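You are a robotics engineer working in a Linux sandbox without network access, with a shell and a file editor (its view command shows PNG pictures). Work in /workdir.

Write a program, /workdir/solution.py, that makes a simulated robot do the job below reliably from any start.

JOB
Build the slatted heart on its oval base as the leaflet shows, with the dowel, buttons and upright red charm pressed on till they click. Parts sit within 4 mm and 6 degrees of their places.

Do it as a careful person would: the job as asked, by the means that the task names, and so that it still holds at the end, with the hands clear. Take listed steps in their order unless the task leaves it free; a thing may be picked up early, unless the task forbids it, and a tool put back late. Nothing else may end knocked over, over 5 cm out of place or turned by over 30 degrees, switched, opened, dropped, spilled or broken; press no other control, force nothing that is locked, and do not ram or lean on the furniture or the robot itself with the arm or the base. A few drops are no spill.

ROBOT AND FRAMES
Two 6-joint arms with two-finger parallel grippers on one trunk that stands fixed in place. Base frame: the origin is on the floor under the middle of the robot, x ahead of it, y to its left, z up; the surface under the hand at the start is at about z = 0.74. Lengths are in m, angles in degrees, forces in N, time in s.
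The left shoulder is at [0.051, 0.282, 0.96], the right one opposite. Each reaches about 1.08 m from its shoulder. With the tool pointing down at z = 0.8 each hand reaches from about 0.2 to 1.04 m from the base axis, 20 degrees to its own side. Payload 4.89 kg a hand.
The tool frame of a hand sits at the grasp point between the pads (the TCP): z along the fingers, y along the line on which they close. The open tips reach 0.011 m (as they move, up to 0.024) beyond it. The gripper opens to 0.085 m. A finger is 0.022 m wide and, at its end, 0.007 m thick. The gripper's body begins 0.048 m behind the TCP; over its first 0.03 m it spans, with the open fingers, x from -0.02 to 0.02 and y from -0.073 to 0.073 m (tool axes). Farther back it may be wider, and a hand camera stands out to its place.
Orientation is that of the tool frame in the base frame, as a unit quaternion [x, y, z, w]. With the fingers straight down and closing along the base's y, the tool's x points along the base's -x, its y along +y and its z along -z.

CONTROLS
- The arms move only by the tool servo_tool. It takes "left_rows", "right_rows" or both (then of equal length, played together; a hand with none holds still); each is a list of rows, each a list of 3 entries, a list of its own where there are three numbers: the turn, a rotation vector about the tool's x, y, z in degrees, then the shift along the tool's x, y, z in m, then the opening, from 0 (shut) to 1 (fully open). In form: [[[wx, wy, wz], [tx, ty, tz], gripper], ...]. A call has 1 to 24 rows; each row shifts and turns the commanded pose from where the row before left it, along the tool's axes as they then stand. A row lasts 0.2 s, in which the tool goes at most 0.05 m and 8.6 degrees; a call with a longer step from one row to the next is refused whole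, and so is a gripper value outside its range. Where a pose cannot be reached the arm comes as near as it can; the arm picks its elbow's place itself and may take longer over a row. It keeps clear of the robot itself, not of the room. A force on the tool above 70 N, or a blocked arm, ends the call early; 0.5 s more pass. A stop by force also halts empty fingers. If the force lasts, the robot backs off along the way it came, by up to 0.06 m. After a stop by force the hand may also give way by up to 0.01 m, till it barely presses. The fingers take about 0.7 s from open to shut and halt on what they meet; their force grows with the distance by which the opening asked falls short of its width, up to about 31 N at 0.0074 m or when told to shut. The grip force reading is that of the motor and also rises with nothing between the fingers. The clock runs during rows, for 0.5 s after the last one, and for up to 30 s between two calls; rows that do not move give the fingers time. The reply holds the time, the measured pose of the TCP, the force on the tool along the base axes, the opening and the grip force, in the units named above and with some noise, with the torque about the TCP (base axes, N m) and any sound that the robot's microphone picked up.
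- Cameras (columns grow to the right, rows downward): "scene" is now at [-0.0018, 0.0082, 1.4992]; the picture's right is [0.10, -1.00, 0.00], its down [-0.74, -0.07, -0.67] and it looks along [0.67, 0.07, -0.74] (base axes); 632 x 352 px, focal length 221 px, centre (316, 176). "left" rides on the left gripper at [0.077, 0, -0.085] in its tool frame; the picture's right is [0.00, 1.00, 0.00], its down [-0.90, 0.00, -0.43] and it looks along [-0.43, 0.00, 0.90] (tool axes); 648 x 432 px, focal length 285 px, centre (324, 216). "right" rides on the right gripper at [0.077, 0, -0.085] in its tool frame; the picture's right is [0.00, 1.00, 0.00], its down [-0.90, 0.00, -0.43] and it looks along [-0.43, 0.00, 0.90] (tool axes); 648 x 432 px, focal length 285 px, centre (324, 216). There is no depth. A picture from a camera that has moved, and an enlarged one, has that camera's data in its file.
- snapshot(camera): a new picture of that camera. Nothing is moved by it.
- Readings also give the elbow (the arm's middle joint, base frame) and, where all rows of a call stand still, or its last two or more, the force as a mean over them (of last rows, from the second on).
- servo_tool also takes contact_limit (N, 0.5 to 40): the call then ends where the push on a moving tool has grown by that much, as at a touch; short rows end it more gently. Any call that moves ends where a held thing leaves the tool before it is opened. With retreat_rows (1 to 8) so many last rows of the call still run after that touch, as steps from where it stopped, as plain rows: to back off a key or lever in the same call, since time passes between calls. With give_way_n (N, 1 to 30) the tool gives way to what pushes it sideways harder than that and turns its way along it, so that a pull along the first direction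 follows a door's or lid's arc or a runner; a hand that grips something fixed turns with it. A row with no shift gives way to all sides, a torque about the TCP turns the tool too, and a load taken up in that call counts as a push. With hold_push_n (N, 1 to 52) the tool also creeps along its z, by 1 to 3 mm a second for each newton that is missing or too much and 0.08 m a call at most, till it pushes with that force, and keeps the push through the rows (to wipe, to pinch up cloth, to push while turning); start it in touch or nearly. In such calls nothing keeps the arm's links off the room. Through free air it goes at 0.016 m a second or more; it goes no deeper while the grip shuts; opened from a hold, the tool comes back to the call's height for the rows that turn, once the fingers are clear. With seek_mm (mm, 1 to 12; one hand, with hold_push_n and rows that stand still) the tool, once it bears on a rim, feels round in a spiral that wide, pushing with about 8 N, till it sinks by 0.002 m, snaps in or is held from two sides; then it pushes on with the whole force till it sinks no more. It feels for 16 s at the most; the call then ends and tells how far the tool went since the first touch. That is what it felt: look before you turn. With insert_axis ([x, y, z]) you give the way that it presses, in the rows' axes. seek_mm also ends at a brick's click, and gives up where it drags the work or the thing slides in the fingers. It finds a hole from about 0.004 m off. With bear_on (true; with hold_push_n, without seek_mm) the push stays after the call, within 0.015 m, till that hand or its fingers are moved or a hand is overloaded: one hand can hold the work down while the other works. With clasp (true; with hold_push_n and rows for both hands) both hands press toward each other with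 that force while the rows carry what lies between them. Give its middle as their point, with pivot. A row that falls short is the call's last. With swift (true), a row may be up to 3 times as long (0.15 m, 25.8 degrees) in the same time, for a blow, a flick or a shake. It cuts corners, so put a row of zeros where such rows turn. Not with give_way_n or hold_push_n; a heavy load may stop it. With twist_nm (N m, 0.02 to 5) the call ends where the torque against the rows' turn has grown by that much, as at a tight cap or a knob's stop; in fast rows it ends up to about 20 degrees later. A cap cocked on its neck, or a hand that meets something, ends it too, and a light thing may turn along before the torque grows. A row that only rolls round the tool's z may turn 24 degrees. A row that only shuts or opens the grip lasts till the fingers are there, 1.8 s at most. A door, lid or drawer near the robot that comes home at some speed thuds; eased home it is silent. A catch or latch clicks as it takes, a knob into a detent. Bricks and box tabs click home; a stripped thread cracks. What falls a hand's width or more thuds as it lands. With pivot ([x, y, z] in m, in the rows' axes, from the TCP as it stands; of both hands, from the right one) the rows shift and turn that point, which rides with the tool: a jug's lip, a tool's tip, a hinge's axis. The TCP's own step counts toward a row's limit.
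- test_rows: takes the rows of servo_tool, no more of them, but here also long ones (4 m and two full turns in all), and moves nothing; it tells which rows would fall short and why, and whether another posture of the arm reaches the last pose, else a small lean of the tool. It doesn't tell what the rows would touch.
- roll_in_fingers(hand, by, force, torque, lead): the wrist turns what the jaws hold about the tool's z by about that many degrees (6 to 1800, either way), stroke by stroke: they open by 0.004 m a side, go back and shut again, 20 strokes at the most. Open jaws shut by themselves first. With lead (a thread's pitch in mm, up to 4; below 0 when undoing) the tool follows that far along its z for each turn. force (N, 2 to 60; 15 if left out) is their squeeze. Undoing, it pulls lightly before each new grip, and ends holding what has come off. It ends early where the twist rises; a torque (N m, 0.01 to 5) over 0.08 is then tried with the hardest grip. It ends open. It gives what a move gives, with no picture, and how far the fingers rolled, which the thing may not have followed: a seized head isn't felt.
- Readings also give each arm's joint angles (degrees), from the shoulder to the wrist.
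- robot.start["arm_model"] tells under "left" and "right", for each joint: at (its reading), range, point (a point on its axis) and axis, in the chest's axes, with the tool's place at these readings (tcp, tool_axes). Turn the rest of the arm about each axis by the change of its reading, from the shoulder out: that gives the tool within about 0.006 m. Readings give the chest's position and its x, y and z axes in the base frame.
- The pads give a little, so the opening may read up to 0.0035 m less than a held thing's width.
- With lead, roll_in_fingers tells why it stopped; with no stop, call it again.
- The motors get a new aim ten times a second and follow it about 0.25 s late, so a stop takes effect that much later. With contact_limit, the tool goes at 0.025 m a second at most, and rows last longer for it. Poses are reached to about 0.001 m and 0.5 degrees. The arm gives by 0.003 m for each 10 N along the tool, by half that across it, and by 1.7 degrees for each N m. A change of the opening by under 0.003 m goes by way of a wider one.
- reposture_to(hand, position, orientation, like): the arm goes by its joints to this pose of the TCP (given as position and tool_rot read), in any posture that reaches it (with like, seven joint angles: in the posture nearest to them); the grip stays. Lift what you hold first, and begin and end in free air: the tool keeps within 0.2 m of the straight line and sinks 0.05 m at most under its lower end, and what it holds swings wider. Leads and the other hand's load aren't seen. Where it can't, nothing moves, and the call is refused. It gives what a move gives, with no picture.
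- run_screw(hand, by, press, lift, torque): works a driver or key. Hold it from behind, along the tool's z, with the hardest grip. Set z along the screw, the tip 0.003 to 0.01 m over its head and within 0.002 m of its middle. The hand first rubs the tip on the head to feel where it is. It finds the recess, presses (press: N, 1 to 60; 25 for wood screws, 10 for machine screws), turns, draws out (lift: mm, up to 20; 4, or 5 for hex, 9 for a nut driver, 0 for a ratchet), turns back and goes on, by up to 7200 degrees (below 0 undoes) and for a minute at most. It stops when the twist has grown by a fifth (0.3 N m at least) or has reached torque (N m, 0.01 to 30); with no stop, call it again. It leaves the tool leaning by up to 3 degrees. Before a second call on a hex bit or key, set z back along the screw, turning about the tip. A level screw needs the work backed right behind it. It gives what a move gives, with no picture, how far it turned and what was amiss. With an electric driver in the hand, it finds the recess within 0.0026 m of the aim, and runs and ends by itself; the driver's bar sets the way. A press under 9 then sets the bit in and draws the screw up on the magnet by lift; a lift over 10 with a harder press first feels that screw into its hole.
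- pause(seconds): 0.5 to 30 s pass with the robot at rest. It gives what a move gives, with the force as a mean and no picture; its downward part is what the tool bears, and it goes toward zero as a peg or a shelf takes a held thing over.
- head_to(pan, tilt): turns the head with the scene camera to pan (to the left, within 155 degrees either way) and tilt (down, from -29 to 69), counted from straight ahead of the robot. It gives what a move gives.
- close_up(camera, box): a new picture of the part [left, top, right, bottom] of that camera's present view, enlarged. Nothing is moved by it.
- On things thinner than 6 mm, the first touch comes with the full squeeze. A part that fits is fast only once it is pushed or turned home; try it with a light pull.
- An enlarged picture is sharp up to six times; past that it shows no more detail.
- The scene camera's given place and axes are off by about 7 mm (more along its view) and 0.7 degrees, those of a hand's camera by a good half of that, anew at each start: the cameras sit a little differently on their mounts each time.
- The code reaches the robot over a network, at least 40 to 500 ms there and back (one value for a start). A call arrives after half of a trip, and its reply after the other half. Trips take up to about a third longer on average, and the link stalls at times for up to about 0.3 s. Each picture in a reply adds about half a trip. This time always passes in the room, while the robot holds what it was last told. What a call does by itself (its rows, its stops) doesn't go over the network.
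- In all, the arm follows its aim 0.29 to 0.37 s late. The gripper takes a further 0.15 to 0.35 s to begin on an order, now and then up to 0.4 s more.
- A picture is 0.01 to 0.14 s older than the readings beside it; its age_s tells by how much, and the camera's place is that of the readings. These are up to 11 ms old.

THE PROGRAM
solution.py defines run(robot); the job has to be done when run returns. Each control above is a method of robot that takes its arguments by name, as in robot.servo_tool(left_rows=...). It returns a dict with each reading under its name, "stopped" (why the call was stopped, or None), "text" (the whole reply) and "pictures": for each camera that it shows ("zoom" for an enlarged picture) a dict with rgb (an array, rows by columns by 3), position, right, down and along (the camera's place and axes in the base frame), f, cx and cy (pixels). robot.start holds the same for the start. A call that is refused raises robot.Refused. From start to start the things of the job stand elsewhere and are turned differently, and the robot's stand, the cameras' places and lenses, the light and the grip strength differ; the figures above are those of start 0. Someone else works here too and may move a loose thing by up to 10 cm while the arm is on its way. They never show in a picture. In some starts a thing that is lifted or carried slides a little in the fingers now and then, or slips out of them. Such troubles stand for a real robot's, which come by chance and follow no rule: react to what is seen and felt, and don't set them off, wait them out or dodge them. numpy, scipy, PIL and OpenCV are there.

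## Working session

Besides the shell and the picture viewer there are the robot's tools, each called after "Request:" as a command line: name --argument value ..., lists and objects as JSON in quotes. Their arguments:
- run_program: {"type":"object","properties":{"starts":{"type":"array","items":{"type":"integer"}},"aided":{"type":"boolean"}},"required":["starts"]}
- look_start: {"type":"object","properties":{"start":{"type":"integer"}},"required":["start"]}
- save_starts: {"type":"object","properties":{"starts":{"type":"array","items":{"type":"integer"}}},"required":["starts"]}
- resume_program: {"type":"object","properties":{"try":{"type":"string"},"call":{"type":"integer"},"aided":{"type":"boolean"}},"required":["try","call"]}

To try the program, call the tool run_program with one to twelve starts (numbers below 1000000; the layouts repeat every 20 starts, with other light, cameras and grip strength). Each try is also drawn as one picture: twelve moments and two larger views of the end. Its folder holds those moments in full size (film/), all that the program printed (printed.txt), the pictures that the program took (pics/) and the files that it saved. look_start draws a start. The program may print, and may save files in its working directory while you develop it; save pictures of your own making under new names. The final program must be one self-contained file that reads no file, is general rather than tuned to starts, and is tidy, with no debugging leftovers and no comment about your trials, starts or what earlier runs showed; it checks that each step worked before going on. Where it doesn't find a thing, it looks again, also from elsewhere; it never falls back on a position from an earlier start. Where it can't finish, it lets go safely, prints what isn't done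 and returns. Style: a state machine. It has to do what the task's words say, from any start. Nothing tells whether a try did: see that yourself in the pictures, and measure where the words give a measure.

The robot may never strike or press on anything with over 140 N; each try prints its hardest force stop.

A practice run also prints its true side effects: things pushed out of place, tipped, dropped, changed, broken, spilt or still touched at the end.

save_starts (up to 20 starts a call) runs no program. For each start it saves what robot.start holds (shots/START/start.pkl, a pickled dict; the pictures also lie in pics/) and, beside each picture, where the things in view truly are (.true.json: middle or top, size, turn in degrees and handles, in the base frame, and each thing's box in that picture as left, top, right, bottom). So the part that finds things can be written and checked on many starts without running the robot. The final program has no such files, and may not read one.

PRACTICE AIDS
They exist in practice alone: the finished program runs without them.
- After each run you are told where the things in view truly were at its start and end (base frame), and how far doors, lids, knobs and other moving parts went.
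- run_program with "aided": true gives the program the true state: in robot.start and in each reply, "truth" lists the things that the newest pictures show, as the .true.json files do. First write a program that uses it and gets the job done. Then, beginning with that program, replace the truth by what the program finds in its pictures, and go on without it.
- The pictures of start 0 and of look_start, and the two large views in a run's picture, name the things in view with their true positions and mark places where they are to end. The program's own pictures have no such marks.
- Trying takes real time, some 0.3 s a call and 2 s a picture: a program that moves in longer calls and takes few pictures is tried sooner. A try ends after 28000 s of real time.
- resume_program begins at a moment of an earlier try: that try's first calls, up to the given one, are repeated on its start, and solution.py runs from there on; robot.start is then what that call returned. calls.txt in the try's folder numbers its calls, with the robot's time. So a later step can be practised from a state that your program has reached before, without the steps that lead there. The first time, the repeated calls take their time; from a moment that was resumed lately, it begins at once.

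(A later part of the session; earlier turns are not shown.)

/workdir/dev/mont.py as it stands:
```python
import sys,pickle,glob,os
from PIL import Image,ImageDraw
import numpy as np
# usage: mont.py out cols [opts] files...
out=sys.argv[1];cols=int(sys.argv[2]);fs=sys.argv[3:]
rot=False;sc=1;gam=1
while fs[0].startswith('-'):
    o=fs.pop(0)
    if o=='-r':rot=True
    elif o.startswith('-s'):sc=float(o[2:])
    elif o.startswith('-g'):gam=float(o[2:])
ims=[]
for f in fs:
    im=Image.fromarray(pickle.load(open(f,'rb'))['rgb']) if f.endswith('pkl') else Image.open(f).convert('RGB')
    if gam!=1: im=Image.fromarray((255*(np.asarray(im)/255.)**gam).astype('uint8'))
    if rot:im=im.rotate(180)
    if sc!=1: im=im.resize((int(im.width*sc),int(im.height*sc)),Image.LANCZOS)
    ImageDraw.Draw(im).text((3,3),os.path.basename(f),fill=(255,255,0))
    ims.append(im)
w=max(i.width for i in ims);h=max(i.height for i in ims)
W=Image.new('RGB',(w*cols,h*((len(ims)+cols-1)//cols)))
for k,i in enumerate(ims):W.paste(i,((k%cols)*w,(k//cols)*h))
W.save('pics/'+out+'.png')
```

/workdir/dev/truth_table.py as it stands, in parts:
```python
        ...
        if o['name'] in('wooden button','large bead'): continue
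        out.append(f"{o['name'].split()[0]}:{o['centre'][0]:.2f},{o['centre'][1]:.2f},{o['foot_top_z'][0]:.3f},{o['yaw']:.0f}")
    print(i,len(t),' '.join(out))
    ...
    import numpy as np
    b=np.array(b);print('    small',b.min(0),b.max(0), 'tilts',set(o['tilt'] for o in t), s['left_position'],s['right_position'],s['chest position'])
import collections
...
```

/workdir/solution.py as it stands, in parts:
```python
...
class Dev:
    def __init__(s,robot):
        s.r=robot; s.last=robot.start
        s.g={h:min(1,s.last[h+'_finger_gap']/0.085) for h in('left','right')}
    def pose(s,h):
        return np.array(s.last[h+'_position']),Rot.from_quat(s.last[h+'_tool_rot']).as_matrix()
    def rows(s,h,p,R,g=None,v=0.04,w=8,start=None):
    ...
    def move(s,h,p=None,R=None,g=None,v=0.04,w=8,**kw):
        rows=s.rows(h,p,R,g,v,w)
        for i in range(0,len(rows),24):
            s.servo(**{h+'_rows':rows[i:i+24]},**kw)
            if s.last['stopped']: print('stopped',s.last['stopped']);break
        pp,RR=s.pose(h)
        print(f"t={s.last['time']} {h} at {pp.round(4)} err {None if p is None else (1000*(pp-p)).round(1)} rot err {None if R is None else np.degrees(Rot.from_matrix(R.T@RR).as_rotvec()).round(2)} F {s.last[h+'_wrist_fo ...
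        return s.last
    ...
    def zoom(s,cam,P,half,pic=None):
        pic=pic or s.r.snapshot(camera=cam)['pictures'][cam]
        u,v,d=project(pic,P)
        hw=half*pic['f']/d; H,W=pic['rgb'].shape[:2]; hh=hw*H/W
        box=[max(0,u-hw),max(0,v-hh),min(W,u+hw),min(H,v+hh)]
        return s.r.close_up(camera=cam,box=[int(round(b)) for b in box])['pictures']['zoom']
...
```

```bash
cd /workdir; grep -v away runs/006_start0/printed.txt | head -52
```

```text
first 1.8 [ 0.3 -0.8  0.3] [-0.11  0.11  0.  ] [13.7, 18.7, 0.0, 97.1, 115.6, 90.1, 13.7]
still 3.4 [ 0.4 -0.7  0. ] [0. 0. 0.] [13.7, 18.6, 0.0, 97.2, 115.8, 90.0, 13.7]
still 5.0 [ 0.4 -0.8 -0.1] [0. 0. 0.] [13.7, 18.6, 0.0, 97.2, 115.8, 90.0, 13.7]
still 6.6 [ 0.4 -0.7 -0.1] [0. 0. 0.] [13.7, 18.6, 0.0, 97.2, 115.8, 90.0, 13.7]
z.3 7.7 [ 0.4 -0.8  0.2] [0. 0. 0.] [13.7, 18.6, 0.0, 97.2, 115.8, 90.0, 13.7]
z.3 8.7 [ 0.4 -0.5 -0.3] [0. 0. 0.] [13.7, 18.7, 0.0, 97.2, 116.0, 90.0, 13.7]
z.3 9.8 [ 0.3 -0.6  0. ] [0. 0. 0.] [13.7, 18.7, 0.0, 97.3, 116.0, 90.0, 13.7]
z.3 10.8 [ 0.3 -0.6  0.3] [0. 0. 0.] [13.7, 18.7, 0.0, 97.3, 116.0, 90.0, 13.7]
z.3 11.8 [ 0.3 -0.6  0.6] [0. 0. 0.] [13.7, 18.7, 0.0, 97.3, 116.0, 90.0, 13.7]
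z.3 12.9 [ 0.6 -0.3 -0.4] [0. 0. 0.] [13.7, 18.8, 0.0, 97.3, 116.1, 90.0, 13.7]
z.3 13.9 [ 0.6 -0.3  0. ] [0. 0. 0.] [13.7, 18.8, 0.0, 97.3, 116.1, 90.0, 13.7]
z.3 14.9 [-0.6 -0.6 -0.5] [0. 0. 0.] [13.7, 18.7, 0.0, 97.6, 116.3, 90.0, 13.7]
z.3 16.0 [-0.6 -0.6 -0.2] [0. 0. 0.] [13.7, 18.7, 0.0, 97.6, 116.3, 90.0, 13.7]
z.3 17.1 [-0.6 -0.6  0.1] [0. 0. 0.] [13.7, 18.7, 0.0, 97.6, 116.3, 90.0, 13.7]
z.3 18.1 [-0.6 -0.6  0.4] [0. 0. 0.] [13.7, 18.7, 0.0, 97.6, 116.3, 90.0, 13.7]
z.3 19.1 [-0.6 -0.6  0.7] [0. 0. 0.] [13.7, 18.7, 0.0, 97.6, 116.3, 90.0, 13.7]
z.3 20.1 [ 0.3 -0.6 -0.1] [0. 0. 0.] [13.7, 18.9, 0.0, 97.5, 116.3, 90.0, 13.7]
z.3 21.2 [ 0.3 -0.6  0.3] [0. 0. 0.] [13.7, 18.9, 0.0, 97.5, 116.4, 90.0, 13.7]
y.3 22.3 [0.2 0.2 0.2] [0. 0. 0.] [13.8, 18.9, 0.0, 97.4, 116.3, 90.0, 13.8]
y.3 23.3 [ 0.2 -0.2  0.2] [0. 0. 0.] [13.8, 18.9, 0.0, 97.4, 116.3, 90.0, 13.8]
y.3 24.4 [ 0.2 -0.5  0.2] [0. 0. 0.] [13.8, 18.9, 0.0, 97.4, 116.3, 90.0, 13.8]
y.3 25.4 [0.1 0.1 0.3] [0. 0. 0.] [13.9, 19.0, 0.0, 97.3, 116.3, 90.0, 13.9]
y.3 26.5 [ 0.1 -0.2  0.3] [0. 0. 0.] [13.9, 19.0, 0.0, 97.3, 116.3, 90.0, 13.9]
y.3 27.5 [ 0.1 -0.5  0.3] [0. 0. 0.] [13.9, 19.0, 0.0, 97.3, 116.3, 90.0, 13.9]
y.3 28.6 [0.1 0.2 0.3] [0. 0. 0.] [14.0, 19.0, 0.0, 97.3, 116.3, 90.0, 14.0]
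y.3 29.6 [ 0.1 -0.1  0.3] [0. 0. 0.] [14.0, 19.0, 0.0, 97.3, 116.3, 90.0, 14.0]
y.3 30.7 [ 0.1 -0.4  0.3] [0. 0. 0.] [14.0, 19.0, 0.0, 97.3, 116.3, 90.0, 14.0]
y.3 31.7 [0.  0.5 0.3] [0. 0. 0.] [14.1, 19.1, 0.0, 97.2, 116.3, 90.0, 14.1]
y.3 32.8 [0.1 0.2 0.3] [0. 0. 0.] [14.1, 19.1, 0.0, 97.2, 116.3, 90.0, 14.1]
y.3 33.8 [ 0.1 -0.1  0.3] [0. 0. 0.] [14.1, 19.1, 0.0, 97.2, 116.3, 90.0, 14.1]
y.3 34.8 [ 0.1 -0.4 -0.6] [0. 0. 0.] [14.1, 19.1, 0.0, 97.3, 116.4, 90.0, 14.1]
y.3 35.9 [-0.1  0.2 -0.5] [0. 0. 0.] [14.2, 19.2, 0.0, 97.2, 116.4, 90.0, 14.2]
-y.3 36.9 [ 0.1 -0.6  0.3] [0. 0. 0.] [14.1, 19.1, 0.0, 97.2, 116.3, 90.0, 14.1]
-y.3 38.0 [ 0.1 -0.3  0.2] [0. 0. 0.] [14.1, 19.1, 0.0, 97.2, 116.3, 90.0, 14.1]
-y.3 39.0 [0.1 0.  0.3] [0. 0. 0.] [14.1, 19.1, 0.0, 97.2, 116.3, 90.0, 14.1]
-y.3 40.1 [0.1 0.3 0.3] [0. 0. 0.] [14.1, 19.1, 0.0, 97.2, 116.3, 90.0, 14.1]
-y.3 41.1 [ 0.2 -0.3  0.3] [0. 0. 0.] [14.0, 19.0, 0.0, 97.3, 116.3, 90.0, 14.0]
-y.3 42.2 [0.2 0.  0.3] [0. 0. 0.] [14.0, 19.0, 0.0, 97.3, 116.3, 90.0, 14.0]
-y.3 43.2 [0.2 0.3 0.3] [0. 0. 0.] [14.0, 19.0, 0.0, 97.3, 116.3, 90.0, 14.0]
-y.3 44.3 [ 0.4 -0.5 -0.6] [0. 0. 0.] [13.9, 19.0, 0.0, 97.4, 116.4, 90.0, 13.9]
x.3 45.4 [ 0.1 -0.5 -0.6] [0. 0. 0.] [13.9, 19.0, 0.0, 97.4, 116.4, 90.0, 13.9]
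x.3 46.4 [-0.2 -0.5 -0.6] [0. 0. 0.] [13.9, 19.0, 0.0, 97.4, 116.4, 90.0, 13.9]
x.3 47.5 [-0.5 -0.5 -0.6] [0. 0. 0.] [13.9, 19.0, 0.0, 97.4, 116.4, 90.0, 13.9]
x.3 48.5 [ 0.1 -0.4  0.4] [0. 0. 0.] [13.9, 19.1, 0.0, 97.2, 116.2, 90.0, 13.9]
x.3 49.5 [-0.2 -0.3  0.4] [0. 0. 0.] [13.9, 19.1, 0.0, 97.2, 116.2, 90.0, 13.9]
x.3 50.6 [-0.5 -0.3  0.4] [0. 0. 0.] [13.9, 19.1, 0.0, 97.2, 116.2, 90.0, 13.9]
x.3 51.6 [ 0.  -0.2 -0.7] [0. 0. 0.] [13.8, 19.3, 0.0, 97.1, 116.3, 90.0, 13.8]
x.3 52.6 [-0.2 -0.1 -0.5] [0. 0. 0.] [13.8, 19.3, 0.0, 97.1, 116.3, 90.0, 13.8]
x.3 53.7 [-0.5 -0.2 -0.6] [0. 0. 0.] [13.8, 19.3, 0.0, 97.1, 116.3, 90.0, 13.8]
x.3 54.7 [ 0.4 -0.1 -0.7] [0. 0. 0.] [13.8, 19.4, 0.0, 96.9, 116.3, 90.0, 13.8]
z3 55.8 [ 0.2 -0.1  0.5] [0. 0. 0.] [13.8, 19.5, 0.0, 97.1, 116.6, 90.0, 13.8]
z3 56.9 [ 0.3  0.  -0.4] [0. 0. 0.] [13.8, 19.7, 0.0, 97.4, 117.1, 90.0, 13.8]
```

```bash
cd /workdir; cat > dev/vlib.py <<'E'
import pickle,numpy as np,cv2
from scipy.spatial.transform import Rotation as Rot
np.set_printoptions(precision=3,suppress=True,linewidth=200)
CAL0={'left':([1.518,-4.361,3.463],[0.137,-0.139,0.471]),'right':([2.323,-0.65,-6.9],[-0.176,-0.063,-0.127])}
def load(f,h):
    p=pickle.load(open(f,'rb'));Rc=Rot.from_matrix(np.array([p['right'],p['down'],p['along']]).T).as_matrix()
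    t,w=CAL0[h]
    p['C']=p['position']+Rc@np.array(t)/1000;p['R']=Rc@Rot.from_rotvec(np.radians(w)).as_matrix()
    return p
def proj(p,P):
    q=(np.asarray(P)-p['C'])@p['R']
    return np.stack([p['cx']+p['f']*q[...,0]/q[...,2],p['cy']+p['f']*q[...,1]/q[...,2]],-1)
def ortho(p,c,yaw,w,h,res):
    a=np.radians(yaw);ex=np.array([np.cos(a),np.sin(a),0]);ey=np.array([-np.sin(a),np.cos(a),0])
    u=(np.arange(int(w/res))+.5)*res-w/2;v=h/2-(np.arange(int(h/res))+.5)*res
    P=np.array(c)+u[None,:,None]*ex+v[:,None,None]*ey
    uv=proj(p,P).astype('float32')-0.5
    return cv2.remap(p['rgb'],uv[...,0],uv[...,1],cv2.INTER_CUBIC)
E
cat > dev/meas1.py <<'E'
import sys;sys.path.insert(0,'dev')
from vlib import *
D='runs/004_start0/'
res=0.0002
for n,c,seed in(('black',[0.561,0.351,0.759],(0.05,0)),('blue',[0.631,0.345,0.759],(0,0)),('purple',[0.692,0.339,0.759],(0,0)),('white',[0.766,0.333,0.759],(0,0))):
    p=load(D+n+'.pkl','left');w,h=0.23,0.08
    o=ortho(p,c,-95,w,h,res)
    cv2.imwrite(f'pics/o_{n}.png',o[...,::-1])
    lab=cv2.cvtColor(cv2.GaussianBlur(o,(0,0),1),cv2.COLOR_RGB2LAB).astype(float)
    s=(int((h/2-seed[1])/res),int((w/2+seed[0])/res))
    ref=lab[s[0]-5:s[0]+5,s[1]-5:s[1]+5].mean((0,1))
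    dist=np.sqrt((((lab-ref)*[0.45,1,1])**2).sum(-1))
    m=(dist<{'black':10,'blue':11,'purple':13,'white':16}[n]).astype('uint8')
    k,L=cv2.connectedComponents(m);m=(L==L[s]).astype('uint8')
    cs,hi=cv2.findContours(m,cv2.RETR_CCOMP,cv2.CHAIN_APPROX_NONE)
    for cc,hh in zip(cs,hi[0]):
        pts=np.c_[(cc[:,0,0]+.5)*res-w/2,h/2-(cc[:,0,1]+.5)*res]*1000
        if hh[3]<0:
            ap=cv2.approxPolyDP(pts.astype('float32'),0.4,True)[:,0]
            print(n,'outline',ap.round(1).tolist())
        elif len(pts)>40:
            print(n,'hole',(pts.max(0)+pts.min(0))/2,pts.max(0)-pts.min(0))
from PIL import Image,ImageDraw
def grid(o,w,h,res,name,step=0.01):
    im=Image.fromarray((255*(o/255.)**0.7).astype('uint8'));d=ImageDraw.Draw(im)
    for x in np.arange(-0.2,0.2,step):
        u=(x+w/2)/res;d.line([u,0,u,8],fill='yellow');d.text((u+1,8),f'{x*1000:.0f}',fill='yellow')
        v=(h/2-x)/res;d.line([0,v,8,v],fill='yellow');d.text((9,v-5),f'{x*1000:.0f}',fill='yellow')
    im.save(name)
p=load(D+'frame.pkl','right')
grid(ortho(p,[0.715,-0.169,0.763],73+90,0.16,0.08,0.0002),0.16,0.08,0.0002,'pics/a.png')
grid(ortho(p,[0.715,-0.169,0.776],73+90,0.16,0.08,0.0002),0.16,0.08,0.0002,'pics/b.png')
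p=load(D+'basehole.pkl','right')
grid(ortho(p,[0.709,0.045,0.759],173,0.04,0.04,0.0001),0.04,0.04,0.0001,'pics/c.png',0.005)
p=load(D+'charm.pkl','right')
grid(ortho(p,[0.726,-0.313,0.758],-41,0.04,0.04,0.0001),0.04,0.04,0.0001,'pics/d.png',0.005)
p=load(D+'bead.pkl','right')
grid(ortho(p,[0.517,-0.05,0.763],0,0.04,0.04,0.0001),0.04,0.04,0.0001,'pics/e.png',0.005)
p=load(D+'base.pkl','right')
grid(ortho(p,[0.709,0.045,0.759],173,0.2,0.16,0.0004),0.2,0.16,0.0004,'pics/f.png',0.02)
W=Image.new('RGB',(1700,800))
for f,xy in zip('abcdef',[(0,0),(0,400),(800,0),(1200,0),(800,400),(1200,400)]):W.paste(Image.open(f'pics/{f}.png'),xy)
W.save('pics/m.png')
E
python3 dev/meas1.py
```

```text
black outline [[-101.30000305175781, -24.299999237060547], [-100.9000015258789, -27.899999618530273], [-91.5, -28.5], [-88.5, -30.100000381469727], [-78.9000015258789, -31.299999237060547], [-76.69999694824219, -32.29999923706055], [-75.69999694824219, -28.700000762939453], [-68.9000015258789, -28.299999237060547], [-67.69999694824219, -29.700000762939453], [-66.9000015258789, -39.900001525878906], [-64.0999984741211, -39.900001525878906], [-63.5, -38.70000076293945], [-63.900001525878906, -38.29999923706055], [-61.5, -35.099998474121094], [-61.900001525878906, -34.70000076293945], [-59.29999923706055, -31.5], [-58.099998474121094, -30.899999618530273], [-53.099998474121094, -30.899999618530273], [-51.5, -30.299999237060547], [-39.099998474121094, -30.899999618530273], [-28.700000762939453, -30.299999237060547], [-27.5, -30.899999618530273], [-24.299999237060547, -30.899999618530273], [-21.700000762939453, -33.099998474121094], [-21.5, -36.900001525878906], [-20.700000762939453, -37.900001525878906], [-21.100000381469727, -37.70000076293945], [-20.5, -37.5], [-20.299999237060547, -30.100000381469727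], [-19.5, -28.299999237060547], [-12.100000381469727, -28.5], [-11.5, -29.700000762939453], [-11.5, -33.900001525878906], [-9.300000190734863, -32.099998474121094], [-5.900000095367432, -31.5], [-5.5, -30.899999618530273], [-0.10000000149011612, -30.299999237060547], [8.100000381469727, -30.899999618530273], [10.300000190734863, -32.5], [10.899999618530273, -35.29999923706055], [10.5, -36.099998474121094], [11.5, -38.70000076293945], [12.100000381469727, -38.099998474121094], [12.300000190734863, -29.899999618530273], [12.699999809265137, -28.700000762939453], [13.899999618530273, -28.100000381469727], [19.700000762939453, -28.100000381469727], [20.700000762939453, -28.899999618530273], [21.299999237060547, -31.700000762939453], [28.5, -30.899999618530273], [30.299999237060547, -30.100000381469727], [30.700000762939453, -30.700000762939453], [31.299999237060547, -30.100000381469727], [32.5, -30.700000762939453], [33.900001525878906, -30.100000381469727], [43.900001525878906, -30.100000381469727], [46.29999923706055, -30.700000762939453], [56.5, -30.100000381469727], [59.099998474121094, -30.899999618530273], [62.099998474121094, -30.700000762939453], [64.69999694824219, -31.899999618530273], [65.30000305175781, -33.70000076293945], [66.30000305175781, -34.099998474121094], [65.5, -37.70000076293945], [66.69999694824219, -39.29999923706055], [67.30000305175781, -32.70000076293945], [66.9000015258789, -32.29999923706055], [68.0999984741211, -29.5], [69.5, -28.299999237060547], [75.69999694824219, -28.100000381469727], [76.69999694824219, -29.100000381469727], [76.9000015258789, -31.700000762939453], [78.30000305175781, -31.700000762939453], [79.69999694824219, -30.899999618530273], [81.30000305175781, -31.100000381469727], [83.9000015258789, -29.700000762939453], [84.30000305175781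, -30.299999237060547], [84.9000015258789, -29.700000762939453], [85.69999694824219, -30.100000381469727], [85.30000305175781, -29.299999237060547], [86.0999984741211, -29.899999618530273], [88.9000015258789, -28.700000762939453], [91.30000305175781, -29.299999237060547], [91.69999694824219, -28.700000762939453], [99.5, -28.100000381469727], [101.5, -27.299999237060547], [101.0999984741211, -19.299999237060547], [98.30000305175781, -9.5], [94.9000015258789, -1.5], [88.9000015258789, 7.300000190734863], [81.30000305175781, 14.5], [76.69999694824219, 17.299999237060547], [68.9000015258789, 20.5], [67.5, 21.700000762939453], [61.29999923706055, 23.100000381469727], [52.70000076293945, 23.700000762939453], [41.70000076293945, 22.899999618530273], [31.5, 19.899999618530273], [21.100000381469727, 14.899999618530273], [19.899999618530273, 12.899999618530273], [12.5, 7.5], [11.899999618530273, 8.300000190734863], [11.699999809265137, 14.300000190734863], [10.5, 9.699999809265137], [11.300000190734863, 8.300000190734863], [11.300000190734863, 6.699999809265137], [6.900000095367432, 1.2999999523162842], [4.300000190734863, -0.10000000149011612], [2.9000000953674316, 0.10000000149011612], [2.5, 0.8999999761581421], [1.100000023841858, 0.8999999761581421], [-0.699999988079071, -0.10000000149011612], [-3.299999952316284, 0.10000000149011612], [-4.099999904632568, -0.8999999761581421], [-6.900000095367432, 1.5], [-9.300000190734863, 5.300000190734863], [-19.899999618530273, 13.300000190734863], [-20.700000762939453, 17.299999237060547], [-22.299999237060547, 15.699999809265137], [-31.5, 20.100000381469727], [-41.099998474121094, 22.899999618530273], [-53.29999923706055, 23.700000762939453], [-61.70000076293945, 23.5], [-65.0999984741211, 22.700000762939453], [-66.0999984741211, 23.5],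 [-66.0999984741211, 22.299999237060547], [-68.5, 20.5], [-76.0999984741211, 17.5], [-80.69999694824219, 14.699999809265137], [-89.9000015258789, 5.699999809265137], [-94.30000305175781, -0.699999988079071], [-98.5, -10.300000190734863], [-100.9000015258789, -19.100000381469727]]
black hole [26.9 -8.8] [6.8 7. ]
black hole [-26.6  -8.8] [7. 7.]
blue outline [[-94.30000305175781, 11.300000190734863], [-87.30000305175781, -1.100000023841858], [-75.69999694824219, -14.699999809265137], [-74.0999984741211, -15.5], [72.9000015258789, -15.899999618530273], [75.0999984741211, -15.100000381469727], [77.30000305175781, -13.300000190734863], [86.69999694824219, -2.0999999046325684], [94.5, 10.899999618530273], [93.9000015258789, 11.5], [76.9000015258789, 12.100000381469727], [74.69999694824219, 11.300000190734863], [63.70000076293945, 12.100000381469727], [25.5, 12.100000381469727], [19.899999618530273, 11.5], [5.699999809265137, 12.100000381469727], [-13.5, 11.5], [-89.30000305175781, 11.899999618530273]]
blue hole [26.8 -2.1] [7.4 7.2]
blue hole [-26.7  -2.1] [7.6 7.6]
purple outline [[101.9000015258789, 12.100000381469727], [79.0999984741211, 12.899999618530273], [69.9000015258789, 12.300000190734863], [65.0999984741211, 13.100000381469727], [18.899999618530273, 12.5], [-79.69999694824219, 12.899999618530273], [-103.30000305175781, 12.5], [-103.69999694824219, 11.100000381469727], [-103.0999984741211, -2.299999952316284], [-99.30000305175781, -17.299999237060547], [-97.0999984741211, -18.100000381469727], [93.5, -18.299999237060547], [96.69999694824219, -17.899999618530273], [97.9000015258789, -16.899999618530273], [101.5, -2.0999999046325684]]
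purple hole [26.1 -2.4] [7.2 7. ]
purple hole [-27.4  -2.4] [7.4 7.4]
purple hole [70.  -1.3] [8.6 8. ]
white outline [[65.9000015258789, 27.899999618530273], [62.29999923706055, 28.299999237060547], [-65.5, 27.5], [-35.29999923706055, -0.699999988079071], [-2.0999999046325684, -29.899999618530273], [0.30000001192092896, -31.299999237060547], [34.900001525878906, -1.100000023841858]]
white hole [26.7 16.7] [7.6 7.6]
white hole [-26.9  16.7] [8.4 8. ]
```

View /workdir/pics/m.png

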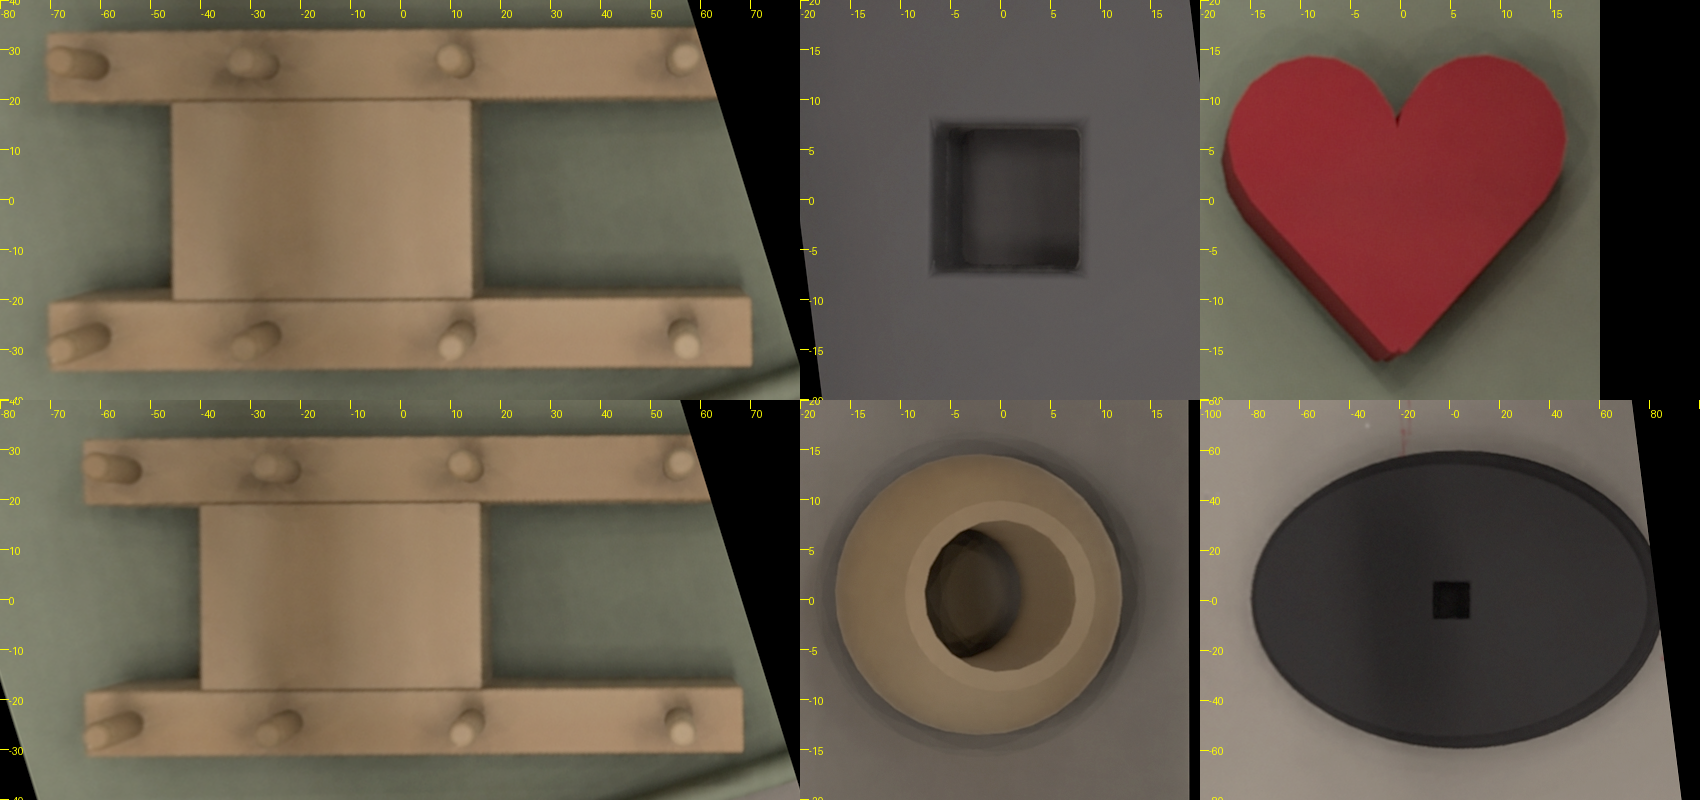

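```bash
cd /workdir; cat > dev/lib1.py <<'E'
import numpy as np,pickle
from scipy.spatial.transform import Rotation as Rot
np.set_printoptions(precision=4,suppress=True,linewidth=200)
def Rx(a): return Rot.from_euler('x',a,degrees=True).as_matrix()
def Ry(a): return Rot.from_euler('y',a,degrees=True).as_matrix()
def Rz(a): return Rot.from_euler('z',a,degrees=True).as_matrix()
DOWN=np.diag([-1.,1,-1])
CAM=np.array([0.077,0,-0.085])
V=lambda *a:np.array(a,float)
KNOWN={'stopped','time','pictures','text','chest position','chest axes','head pan, tilt','truth'}
class Dev:
    def __init__(s,robot):
        s.r=robot; s.last=robot.start
        s.g={h:min(1,s.last[h+'_finger_gap']/0.085) for h in('left','right')}
        s.c={h:s.pose(h) for h in('left','right')}
        s.n=0
    def pose(s,h):
        return np.array(s.last[h+'_position']),Rot.from_quat(s.last[h+'_tool_rot']).as_matrix()
    def rows(s,h,p,R,g=None,v=0.04,w=8):
        p0,R0=s.c[h]
        if R is None:R=R0
        if p is None:p=p0
        p=np.array(p,float)
        rv=Rot.from_matrix(R0.T@R).as_rotvec()
        n=int(max(1,np.ceil(np.linalg.norm(p-p0)/v-1e-6),np.ceil(np.degrees(np.linalg.norm(rv))/w)))
        if g is not None:s.g[h]=g
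        out=[];Rc=R0
        for i in range(n):
            out.append([np.degrees(rv/n).tolist(),(Rc.T@(p-p0)/n).tolist(),float(s.g[h])])
            Rc=Rc@Rot.from_rotvec(rv/n).as_matrix()
        s.c[h]=(p,R)
        return out
    def show(s,h,tag=''):
        pp,RR=s.pose(h);p,R=s.c[h];L=s.last
        ex={k:v for k,v in L.items() if k not in KNOWN and not k.startswith('left_') and not k.startswith('right_') and 'joints allow' not in k}
        print(f"{tag} t={L['time']} {h[0]} {pp} e{(1000*(pp-p)).round(1)} r{np.degrees(Rot.from_matrix(RR@R.T).as_rotvec()).round(1)} F{L.get(h+'_mean force',L[h+'_wrist_force'])} M{L[h+'_moment']} gap {L[h+'_finger_gap']} {L[h+'_grip_force']}",L['stopped'] or '',ex or '')
    def servo(s,**kw):
        s.last=s.r.servo_tool(**kw); return s.last
    def move(s,h,p=None,R=None,g=None,v=0.04,w=8,still=0,tag='',**kw):
        rows=s.rows(h,p,R,g,v,w)+[[[0,0,0],[0,0,0],float(s.g[h])]]*still
        for i in range(0,len(rows),24):
            s.servo(**{h+'_rows':rows[i:i+24]},**kw)
            if s.last['stopped']: break
        s.show(h,tag)
        if s.last['stopped'] or 'hold_push_n' in kw: s.c[h]=(s.pose(h)[0],s.c[h][1])
        return s.last
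    def by(s,h,d,**kw): return s.move(h,s.c[h][0]+np.array(d),**kw)
    def grip(s,h,g): s.move(h,g=g,tag='grip')
    def repos(s,h,p,R,like=None):
        kw={} if like is None else {'like':like}
        s.last=s.r.reposture_to(hand=h,position=list(map(float,p)),orientation=Rot.from_matrix(R).as_quat().tolist(),**kw)
        s.c[h]=(np.array(p,float),R);s.show(h,'repos');print('   q',s.last[h+'_joint angles'])
    def snap(s,cam): return s.r.snapshot(camera=cam)['pictures'][cam]
    def zoom(s,cam,P,half,name=None):
        pic=s.snap(cam)
        u,v,d=project(pic,P)
        hw=half*pic['f']/d; H,W=pic['rgb'].shape[:2]; hh=hw*H/W
        box=[max(0,u-hw),max(0,v-hh),min(W,u+hw),min(H,v+hh)]
        z=s.r.close_up(camera=cam,box=[int(round(b)) for b in box])['pictures']['zoom']
        if name: pickle.dump(z,open(name+'.pkl','wb'))
        return z
    def truth(s,*names):
        r=s.r.snapshot(camera='scene')
        for o in r.get('truth',[]):
            if any(n in o['name'] for n in names): print('   TRUE',o['name'],o['centre'],o['yaw'],o['tilt'],o['foot_top_z'])
def project(pic,P):
    d=np.array(P)-pic['position'];z=d@pic['along']
    return pic['cx']+pic['f']*(d@pic['right'])/z,pic['cy']+pic['f']*(d@pic['down'])/z,z
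def tcp_for_cam(C,R): return np.array(C)-R@CAM
E
cat > dev/e5.py <<'E'
def run(robot):
    d=Dev(robot);h='right'
    d.move('left',[0.5,0.4,1.05],DOWN)
    R=Ry(-45)@DOWN
    G=V(0.8,-0.34,0.82);z=R[:,2]
    T=G-z*0.008
    d.move(h,T-V(0.1,0,-0.1),R,g=0.5)
    d.move(h,T-V(0.05,0,0),R)
    d.move(h,T,R,v=0.02)
    d.zoom(h,G+V(0,0,-0.02),0.1,'d0')
    d.grip(h,0)
    d.by(h,[0,0,0.05],v=0.01,still=4,tag='lift')
    d.zoom(h,V(0.8,-0.34,0.81),0.03,'d1')
    d.by(h,[0,0,0.03])
    Q=Rz(-7);R2=Q@R
    off=T-V(0.8,-0.34,0.745)
    foot=V(0.709,0.045,0.759)
    d.move(h,foot+Q@off+V(0,0,0.06),R2)
    d.move(h,foot+Q@off+V(0,0,0.006),R2,v=0.02,still=3)
    d.zoom(h,foot,0.03,'d2')
    d.zoom('scene',foot,0.12,'d3')
    for k in range(14):
        d.by(h,[0,0,-0.002],still=3,tag=f'dn{k}')
        if d.last[h+'_wrist_force'][2]>30:break
    d.zoom(h,foot,0.03,'d4')
    d.truth('dowel','base')
E
cat dev/lib1.py dev/e5.py > solution.py
```

```text
(no output)
```

Request:
run_program --starts '[0]' --aided true

```text
start 0: the program ran to its end; ended at 45 s after 34 calls; force stops 0; side effects: sh post is still touched; picture: runs/007_start0/film.png
truly, at the start (base frame, m): oval base middle [0.709, 0.045, 0.749], turned 173.0 degrees; large bead middle [0.658, -0.363, 0.757], turned -70.0 degrees; large bead middle [0.863, -0.278, 0.752], turned 15.0 degrees; large bead middle [0.517, -0.05, 0.752], turned 122.0 degrees; batten frame middle [0.715, -0.169, 0.761], turned 73.0 degrees; white slat middle [0.766, 0.333, 0.756], turned -95.0 degrees; blue slat middle [0.631, 0.345, 0.756], turned -95.0 degrees; purple slat middle [0.692, 0.339, 0.76], turned -95.0 degrees; black slat middle [0.561, 0.351, 0.756], turned -95.0 degrees; square dowel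 middle [0.8, -0.34, 0.844], turned -90.0 degrees; wooden button middle [0.864, -0.043, 0.747], turned 93.0 degrees; wooden button middle [0.56, -0.322, 0.752], turned -54.0 degrees; wooden button middle [0.733, -0.398, 0.747], turned -170.0 degrees; wooden button middle [0.948, -0.344, 0.747], turned -29.0 degrees; wooden button middle [0.826, -0.219, 0.752], turned -159.0 degrees; wooden button middle [0.589, -0.014, 0.747], turned -173.0 degrees
truly, at the end (base frame, m): oval base middle [0.709, 0.045, 0.749], turned 173.0 degrees; large bead middle [0.863, -0.278, 0.752], turned 15.0 degrees; large bead middle [0.517, -0.05, 0.752], turned 122.0 degrees; batten frame middle [0.715, -0.169, 0.761], turned 73.0 degrees; white slat middle [0.766, 0.333, 0.756], turned -95.0 degrees; blue slat middle [0.631, 0.345, 0.756], turned -95.0 degrees; purple slat middle [0.692, 0.339, 0.76], turned -95.0 degrees; black slat middle [0.561, 0.351, 0.756], turned -95.0 degrees; square dowel middle [0.708, 0.045, 0.844], turned -97.0 degrees; wooden button middle [0.864, -0.043, 0.747], turned 93.0 degrees; wooden button middle [0.948, -0.344, 0.747], turned -29.0 degrees; wooden button middle [0.826, -0.219, 0.752], turned -158.0 degrees; wooden button middle [0.589, -0.014, 0.747], turned -173.0 degrees; wooden button middle [0.605, -0.143, 0.752], turned 151.0 degrees; button tray middle [0.685, -0.245, 0.748], turned -90.0 degrees; slat tray middle [0.666, 0.342, 0.748], turned -95.0 degrees
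12.2 r [ 0.794  -0.3401  0.8757] e[-0.3 -0.1  0. ] r[ 0. -0.  0.] F[-0.16, 0.12, 0.1] M[0.04, 0.01, 0.0] gap 0.0098 31.4  
 t=14.0 r [ 0.7939 -0.3407  0.9054] e[-0.4 -0.7 -0.3] r[ 0. -0.  0.] F[0.2, 1.1, 1.6] M[-0.02, -0.02, -0.01] gap 0.0098 30.7  
 t=16.8 r [0.7025 0.0458 0.8994] e[-0.9  0.1 -0.3] r[-0.1  0.1  0.5] F[0.1, 0.0, -0.6] M[0.02, 0.0, 0.03] gap 0.0098 30.4  
 t=18.9 r [0.7032 0.0451 0.8456] e[-0.2 -0.6 -0.1] r[-0.1  0.1  0. ] F[0.12, 0.29, -0.29] M[0.02, 0.0, -0.01] gap 0.0098 30.5  
dn0 t=22.1 r [0.7033 0.0453 0.8436] e[-0.1 -0.4 -0.1] r[-0.1  0.1  0. ] F[-0.01, -0.12, -0.32] M[-0.02, 0.0, -0.01] gap 0.0098 30.5  
dn1 t=23.7 r [0.7033 0.0451 0.8414] e[-0.1 -0.6 -0.3] r[-0.1  0.1  0. ] F[-0.2, -0.11, -0.09] M[0.01, -0.01, 0.03] gap 0.0098 30.6  
dn2 t=25.4 r [0.7033 0.0451 0.8396] e[-0.1 -0.6 -0.1] r[-0.1  0.1  0. ] F[-0.07, -0.1, -0.16] M[0.0, 0.03, 0.03] gap 0.0098 30.6  
dn3 t=27.0 r [0.7032 0.0457 0.8373] e[-0.2  0.  -0.4] r[0.  0.1 0.1] F[0.32, 0.73, 1.75] M[0.1, -0.01, -0.02] gap 0.0098 30.7  
dn4 t=28.7 r [0.7034 0.0455 0.8362] e[ 0.  -0.2  0.5] r[-0.   0.1 -0.1] F[0.01, 0.31, 0.13] M[0.01, 0.0, -0.02] gap 0.0098 30.5  
dn5 t=30.4 r [0.7032 0.0455 0.834 ] e[-0.2 -0.2  0.3] r[-0.   0.1 -0.1] F[-0.24, 0.15, -0.52] M[0.02, -0.01, 0.01] gap 0.0098 30.5  
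dn6 t=32.1 r [0.7034 0.0454 0.832 ] e[ 0.  -0.3  0.3] r[-0.1  0.1  0. ] F[0.05, -0.1, -0.02] M[-0.01, 0.01, 0.0] gap 0.0098 30.1  
dn7 t=33.8 r [0.7033 0.0454 0.8302] e[-0.1 -0.3  0.5] r[-0.1  0.1  0. ] F[0.03, 0.1, -0.47] M[0.0, 0.03, -0.01] gap 0.0098 30.6  
dn8 t=35.5 r [0.7033 0.0456 0.8281] e[-0.1 -0.1  0.4] r[-0.1  0.1  0. ] F[-0.14, -0.14, 0.08] M[0.02, -0.01, -0.04] gap 0.0098 30.0  
dn9 t=37.1 r [0.7033 0.0454 0.8267] e[-0.1 -0.3  1. ] r[-0.1 -0.   0. ] F[-0.33, -0.05, 1.31] M[0.03, -0.05, -0.01] gap 0.0098 30.7  
dn10 t=38.8 r [0.7027 0.0455 0.8257] e[-0.7 -0.2  2. ] r[ 0.  -0.   0.1] F[0.33, -0.2, 3.87] M[0.02, -0.02, -0.01] gap 0.0098 31.2  {'heard': 'snap'}
dn11 t=40.4 r [0.7027 0.0455 0.8257] e[-0.7 -0.2  4. ] r[ 0.  -0.1  0.1] F[-0.03, -0.78, 6.66] M[-0.02, 0.0, 0.01] gap 0.0098 30.7  
dn12 t=42.0 r [0.7026 0.0455 0.8257] e[-0.8 -0.2  6. ] r[-0.  -0.1 -0.1] F[-0.02, -1.47, 12.05] M[-0.01, 0.07, 0.03] gap 0.0098 30.7  
dn13 t=43.6 r [0.7026 0.0456 0.8256] e[-0.8 -0.1  7.9] r[-0.1 -0.3 -0.1] F[-0.19, -1.6, 14.09] M[-0.08, 0.04, 0.04] gap 0.0098 31.1  
   TRUE oval base [0.709, 0.045, 0.749] 173.0 0 [0.74, 0.759]
   TRUE square dowel [0.708, 0.045, 0.844] -97.0 0 [0.745, 0.944]
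```

```bash
cd /workdir; D=$(ls -d runs/* | tail -1); head -12 $D/printed.txt;  python3 dev/mont.py m 3 -r -g0.6 $D/d?.pkl
```

```text
 t=1.9 l [0.5004 0.3996 1.0499] e[ 0.4 -0.4 -0.1] r[-0.1 -0.1  0. ] F[0.1, 0.5, 0.8] M[0.0, 0.01, -0.01] gap 0.0852 0.0  
 t=4.3 r [ 0.6946 -0.3398  0.9258] e[0.3 0.2 0.1] r[ 0. -0.  0.] F[0.5, 0.0, 0.0] M[-0.03, -0.03, 0.01] gap 0.0427 0.0  
 t=5.8 r [ 0.745  -0.3396  0.8258] e[0.7 0.4 0.1] r[-0.  -0.   0.1] F[0.8, -0.6, -0.5] M[0.01, 0.0, 0.02] gap 0.0427 0.0  
 t=7.2 r [ 0.7943 -0.3394  0.8253] e[-0.   0.6 -0.4] r[0.  0.1 0. ] F[-1.1, -1.0, -1.2] M[0.0, -0.01, 0.0] gap 0.0427 0.0  
grip t=9.6 r [ 0.7943 -0.3396  0.8254] e[-0.   0.4 -0.3] r[ 0. -0.  0.] F[0.15, 0.02, -0.06] M[-0.02, -0.01, 0.01] gap 0.0098 30.7  
lift t=12.2 r [ 0.794  -0.3401  0.8757] e[-0.3 -0.1  0. ] r[ 0. -0.  0.] F[-0.16, 0.12, 0.1] M[0.04, 0.01, 0.0] gap 0.0098 31.4  
 t=14.0 r [ 0.7939 -0.3407  0.9054] e[-0.4 -0.7 -0.3] r[ 0. -0.  0.] F[0.2, 1.1, 1.6] M[-0.02, -0.02, -0.01] gap 0.0098 30.7  
 t=16.8 r [0.7025 0.0458 0.8994] e[-0.9  0.1 -0.3] r[-0.1  0.1  0.5] F[0.1, 0.0, -0.6] M[0.02, 0.0, 0.03] gap 0.0098 30.4  
 t=18.9 r [0.7032 0.0451 0.8456] e[-0.2 -0.6 -0.1] r[-0.1  0.1  0. ] F[0.12, 0.29, -0.29] M[0.02, 0.0, -0.01] gap 0.0098 30.5  
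dn0 t=22.1 r [0.7033 0.0453 0.8436] e[-0.1 -0.4 -0.1] r[-0.1  0.1  0. ] F[-0.01, -0.12, -0.32] M[-0.02, 0.0, -0.01] gap 0.0098 30.5  
dn1 t=23.7 r [0.7033 0.0451 0.8414] e[-0.1 -0.6 -0.3] r[-0.1  0.1  0. ] F[-0.2, -0.11, -0.09] M[0.01, -0.01, 0.03] gap 0.0098 30.6  
dn2 t=25.4 r [0.7033 0.0451 0.8396] e[-0.1 -0.6 -0.1] r[-0.1  0.1  0. ] F[-0.07, -0.1, -0.16] M[0.0, 0.03, 0.03] gap 0.0098 30.6  
```

View /workdir/pics/m.png

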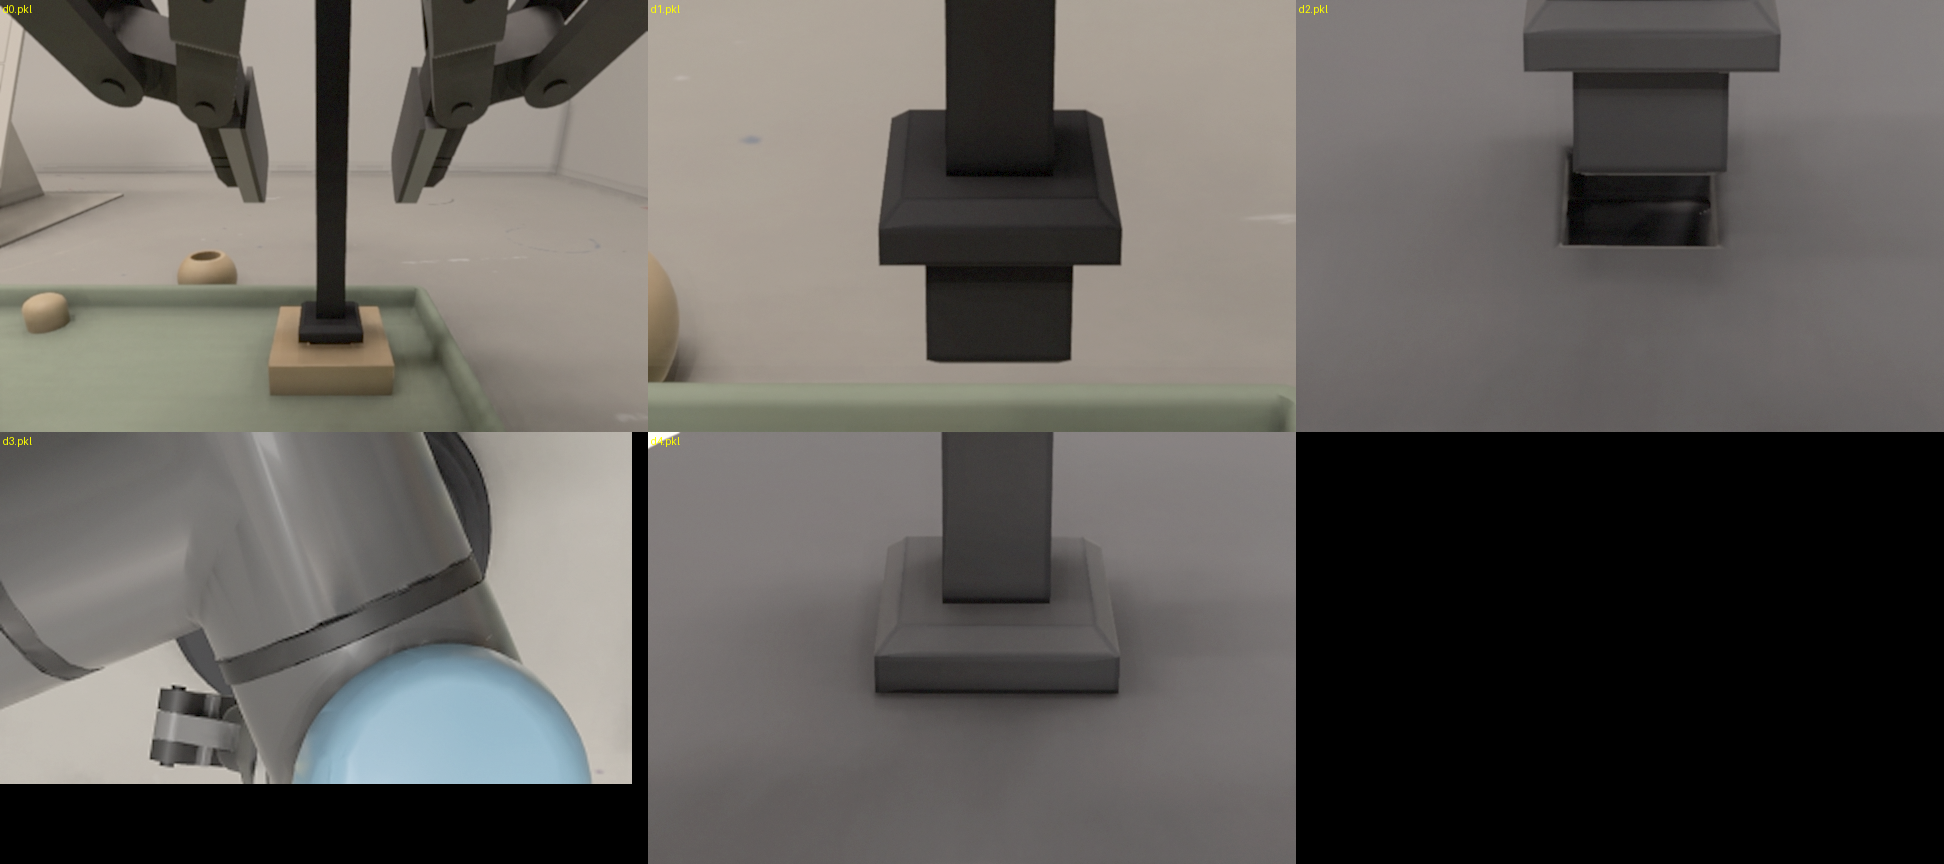

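```bash
cd /workdir; tail -3 runs/007_start0/calls.txt; cat > dev/e6.py <<'E'
def run(robot):
    d=Dev(robot);h='right';d.g[h]=0
    R=Rz(-7)@Ry(-45)@DOWN
    d.c[h]=(V(0.7034,0.0457,0.8177),R)
    d.by(h,[0,0,0.008],still=4)
    d.by(h,[0,0,0.01],still=10,tag='weigh')
    c=V(0.708,0.045,0);Q=Rz(-23)
    p=d.c[h][0]
    d.move(h,c+Q@(p-c),Q@R)
    d.by(h,[0,0,-0.0105],v=0.003,still=4,tag='setdown')
    d.grip(h,0.5)
    R=Q@R
    d.by(h,Q@V(-0.05,0,0))
    d.by(h,[0,0,0.18])
    d.truth('dowel','base')
    # beads
    for k,(B,ph) in enumerate([(V(0.517,-0.05,0.7515),20),(V(0.658,-0.363,0.7565),0),(V(0.863,-0.278,0.7515),0)]):
        R=Rz(ph)@Ry(-35)@DOWN;z=R[:,2]
        T=B-z*0.015+V(0,0,0.0025)
        d.move(h,V(T[0],T[1],1.0),R,g=0.55)
        d.move(h,T+V(0,0,0.04),R)
        d.move(h,T,R,v=0.01,contact_limit=5)
        d.grip(h,0)
        d.move(h,V(T[0],T[1],1.0),R)
        d.zoom(h,B+V(0,0,1.0-T[2]),0.04,f'b{k}')
        Q=Rz(30-ph);R2=Q@R;off=Q@(T-B)
        top=V(0.708,0.045,0.944)
        d.move(h,top+off+V(0,0,0.04),R2)
        d.move(h,top+off+V(0,0,0.02),R2)
        if k==0:d.zoom(h,top+V(0,0,0.01),0.04,f'c{k}')
        d.move(h,top+off+V(0,0,-0.02),R2,v=0.005,contact_limit=4,still=2,tag='thread')
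        if d.last['stopped']: return
        d.move(h,V(0.708,0.045,0.764+0.0125+0.023*k)+off,R2,v=0.02,still=2,tag='down')
        d.grip(h,0.55)
        d.by(h,Rz(30)@V(-0.05,0,0.01))
        d.by(h,V(0,0,0.2))
        d.truth('dowel','base','bead')
    # frame
    F=V(0.715,-0.169,0.754)
    R=Rz(163)@DOWN
    d.move(h,F+V(0,0,0.25),Rz(80)@DOWN,g=1)
    G=F+Rz(163)@V(-0.015,0,0)
    d.move(h,G+V(0,0,0.1),R)
    d.move(h,G+V(0,0,0.012),R,contact_limit=5)
    d.grip(h,0)
    d.by(h,[0,0,0.05],still=6,tag='frame weight')
    d.zoom(h,G+V(0,0,0.06),0.1,'f0')
    d.by(h,[-0.05,0,0.22])
    d.move(h,None,Rz(60)@DOWN)
    R=Rz(60)@Ry(-90)@DOWN
    top=V(0.708,0.045,0.944)
    T=top+V(0,0,0.0305)-R[:,2]*0.012
    d.move(h,T+V(0,0,0.06)-R[:,2]*0.05,R)
    print(d.last['right_joint angles'])
    d.move(h,T+V(0,0,0.01),R)
    d.zoom(h,top,0.06,'f1')
    for k in range(14):
        d.by(h,[0,0,-0.005],still=3,tag=f'dn{k}')
        if d.last[h+'_wrist_force'][2]>5:break
    d.zoom(h,top-V(0,0,0.04),0.06,'f2')
    d.truth('dowel','base','frame')
E
cat dev/lib1.py dev/e6.py > solution.py
```

```text
32 43.9 s snapshot
33 44.3 s close_up
34 44.7 s snapshot
```

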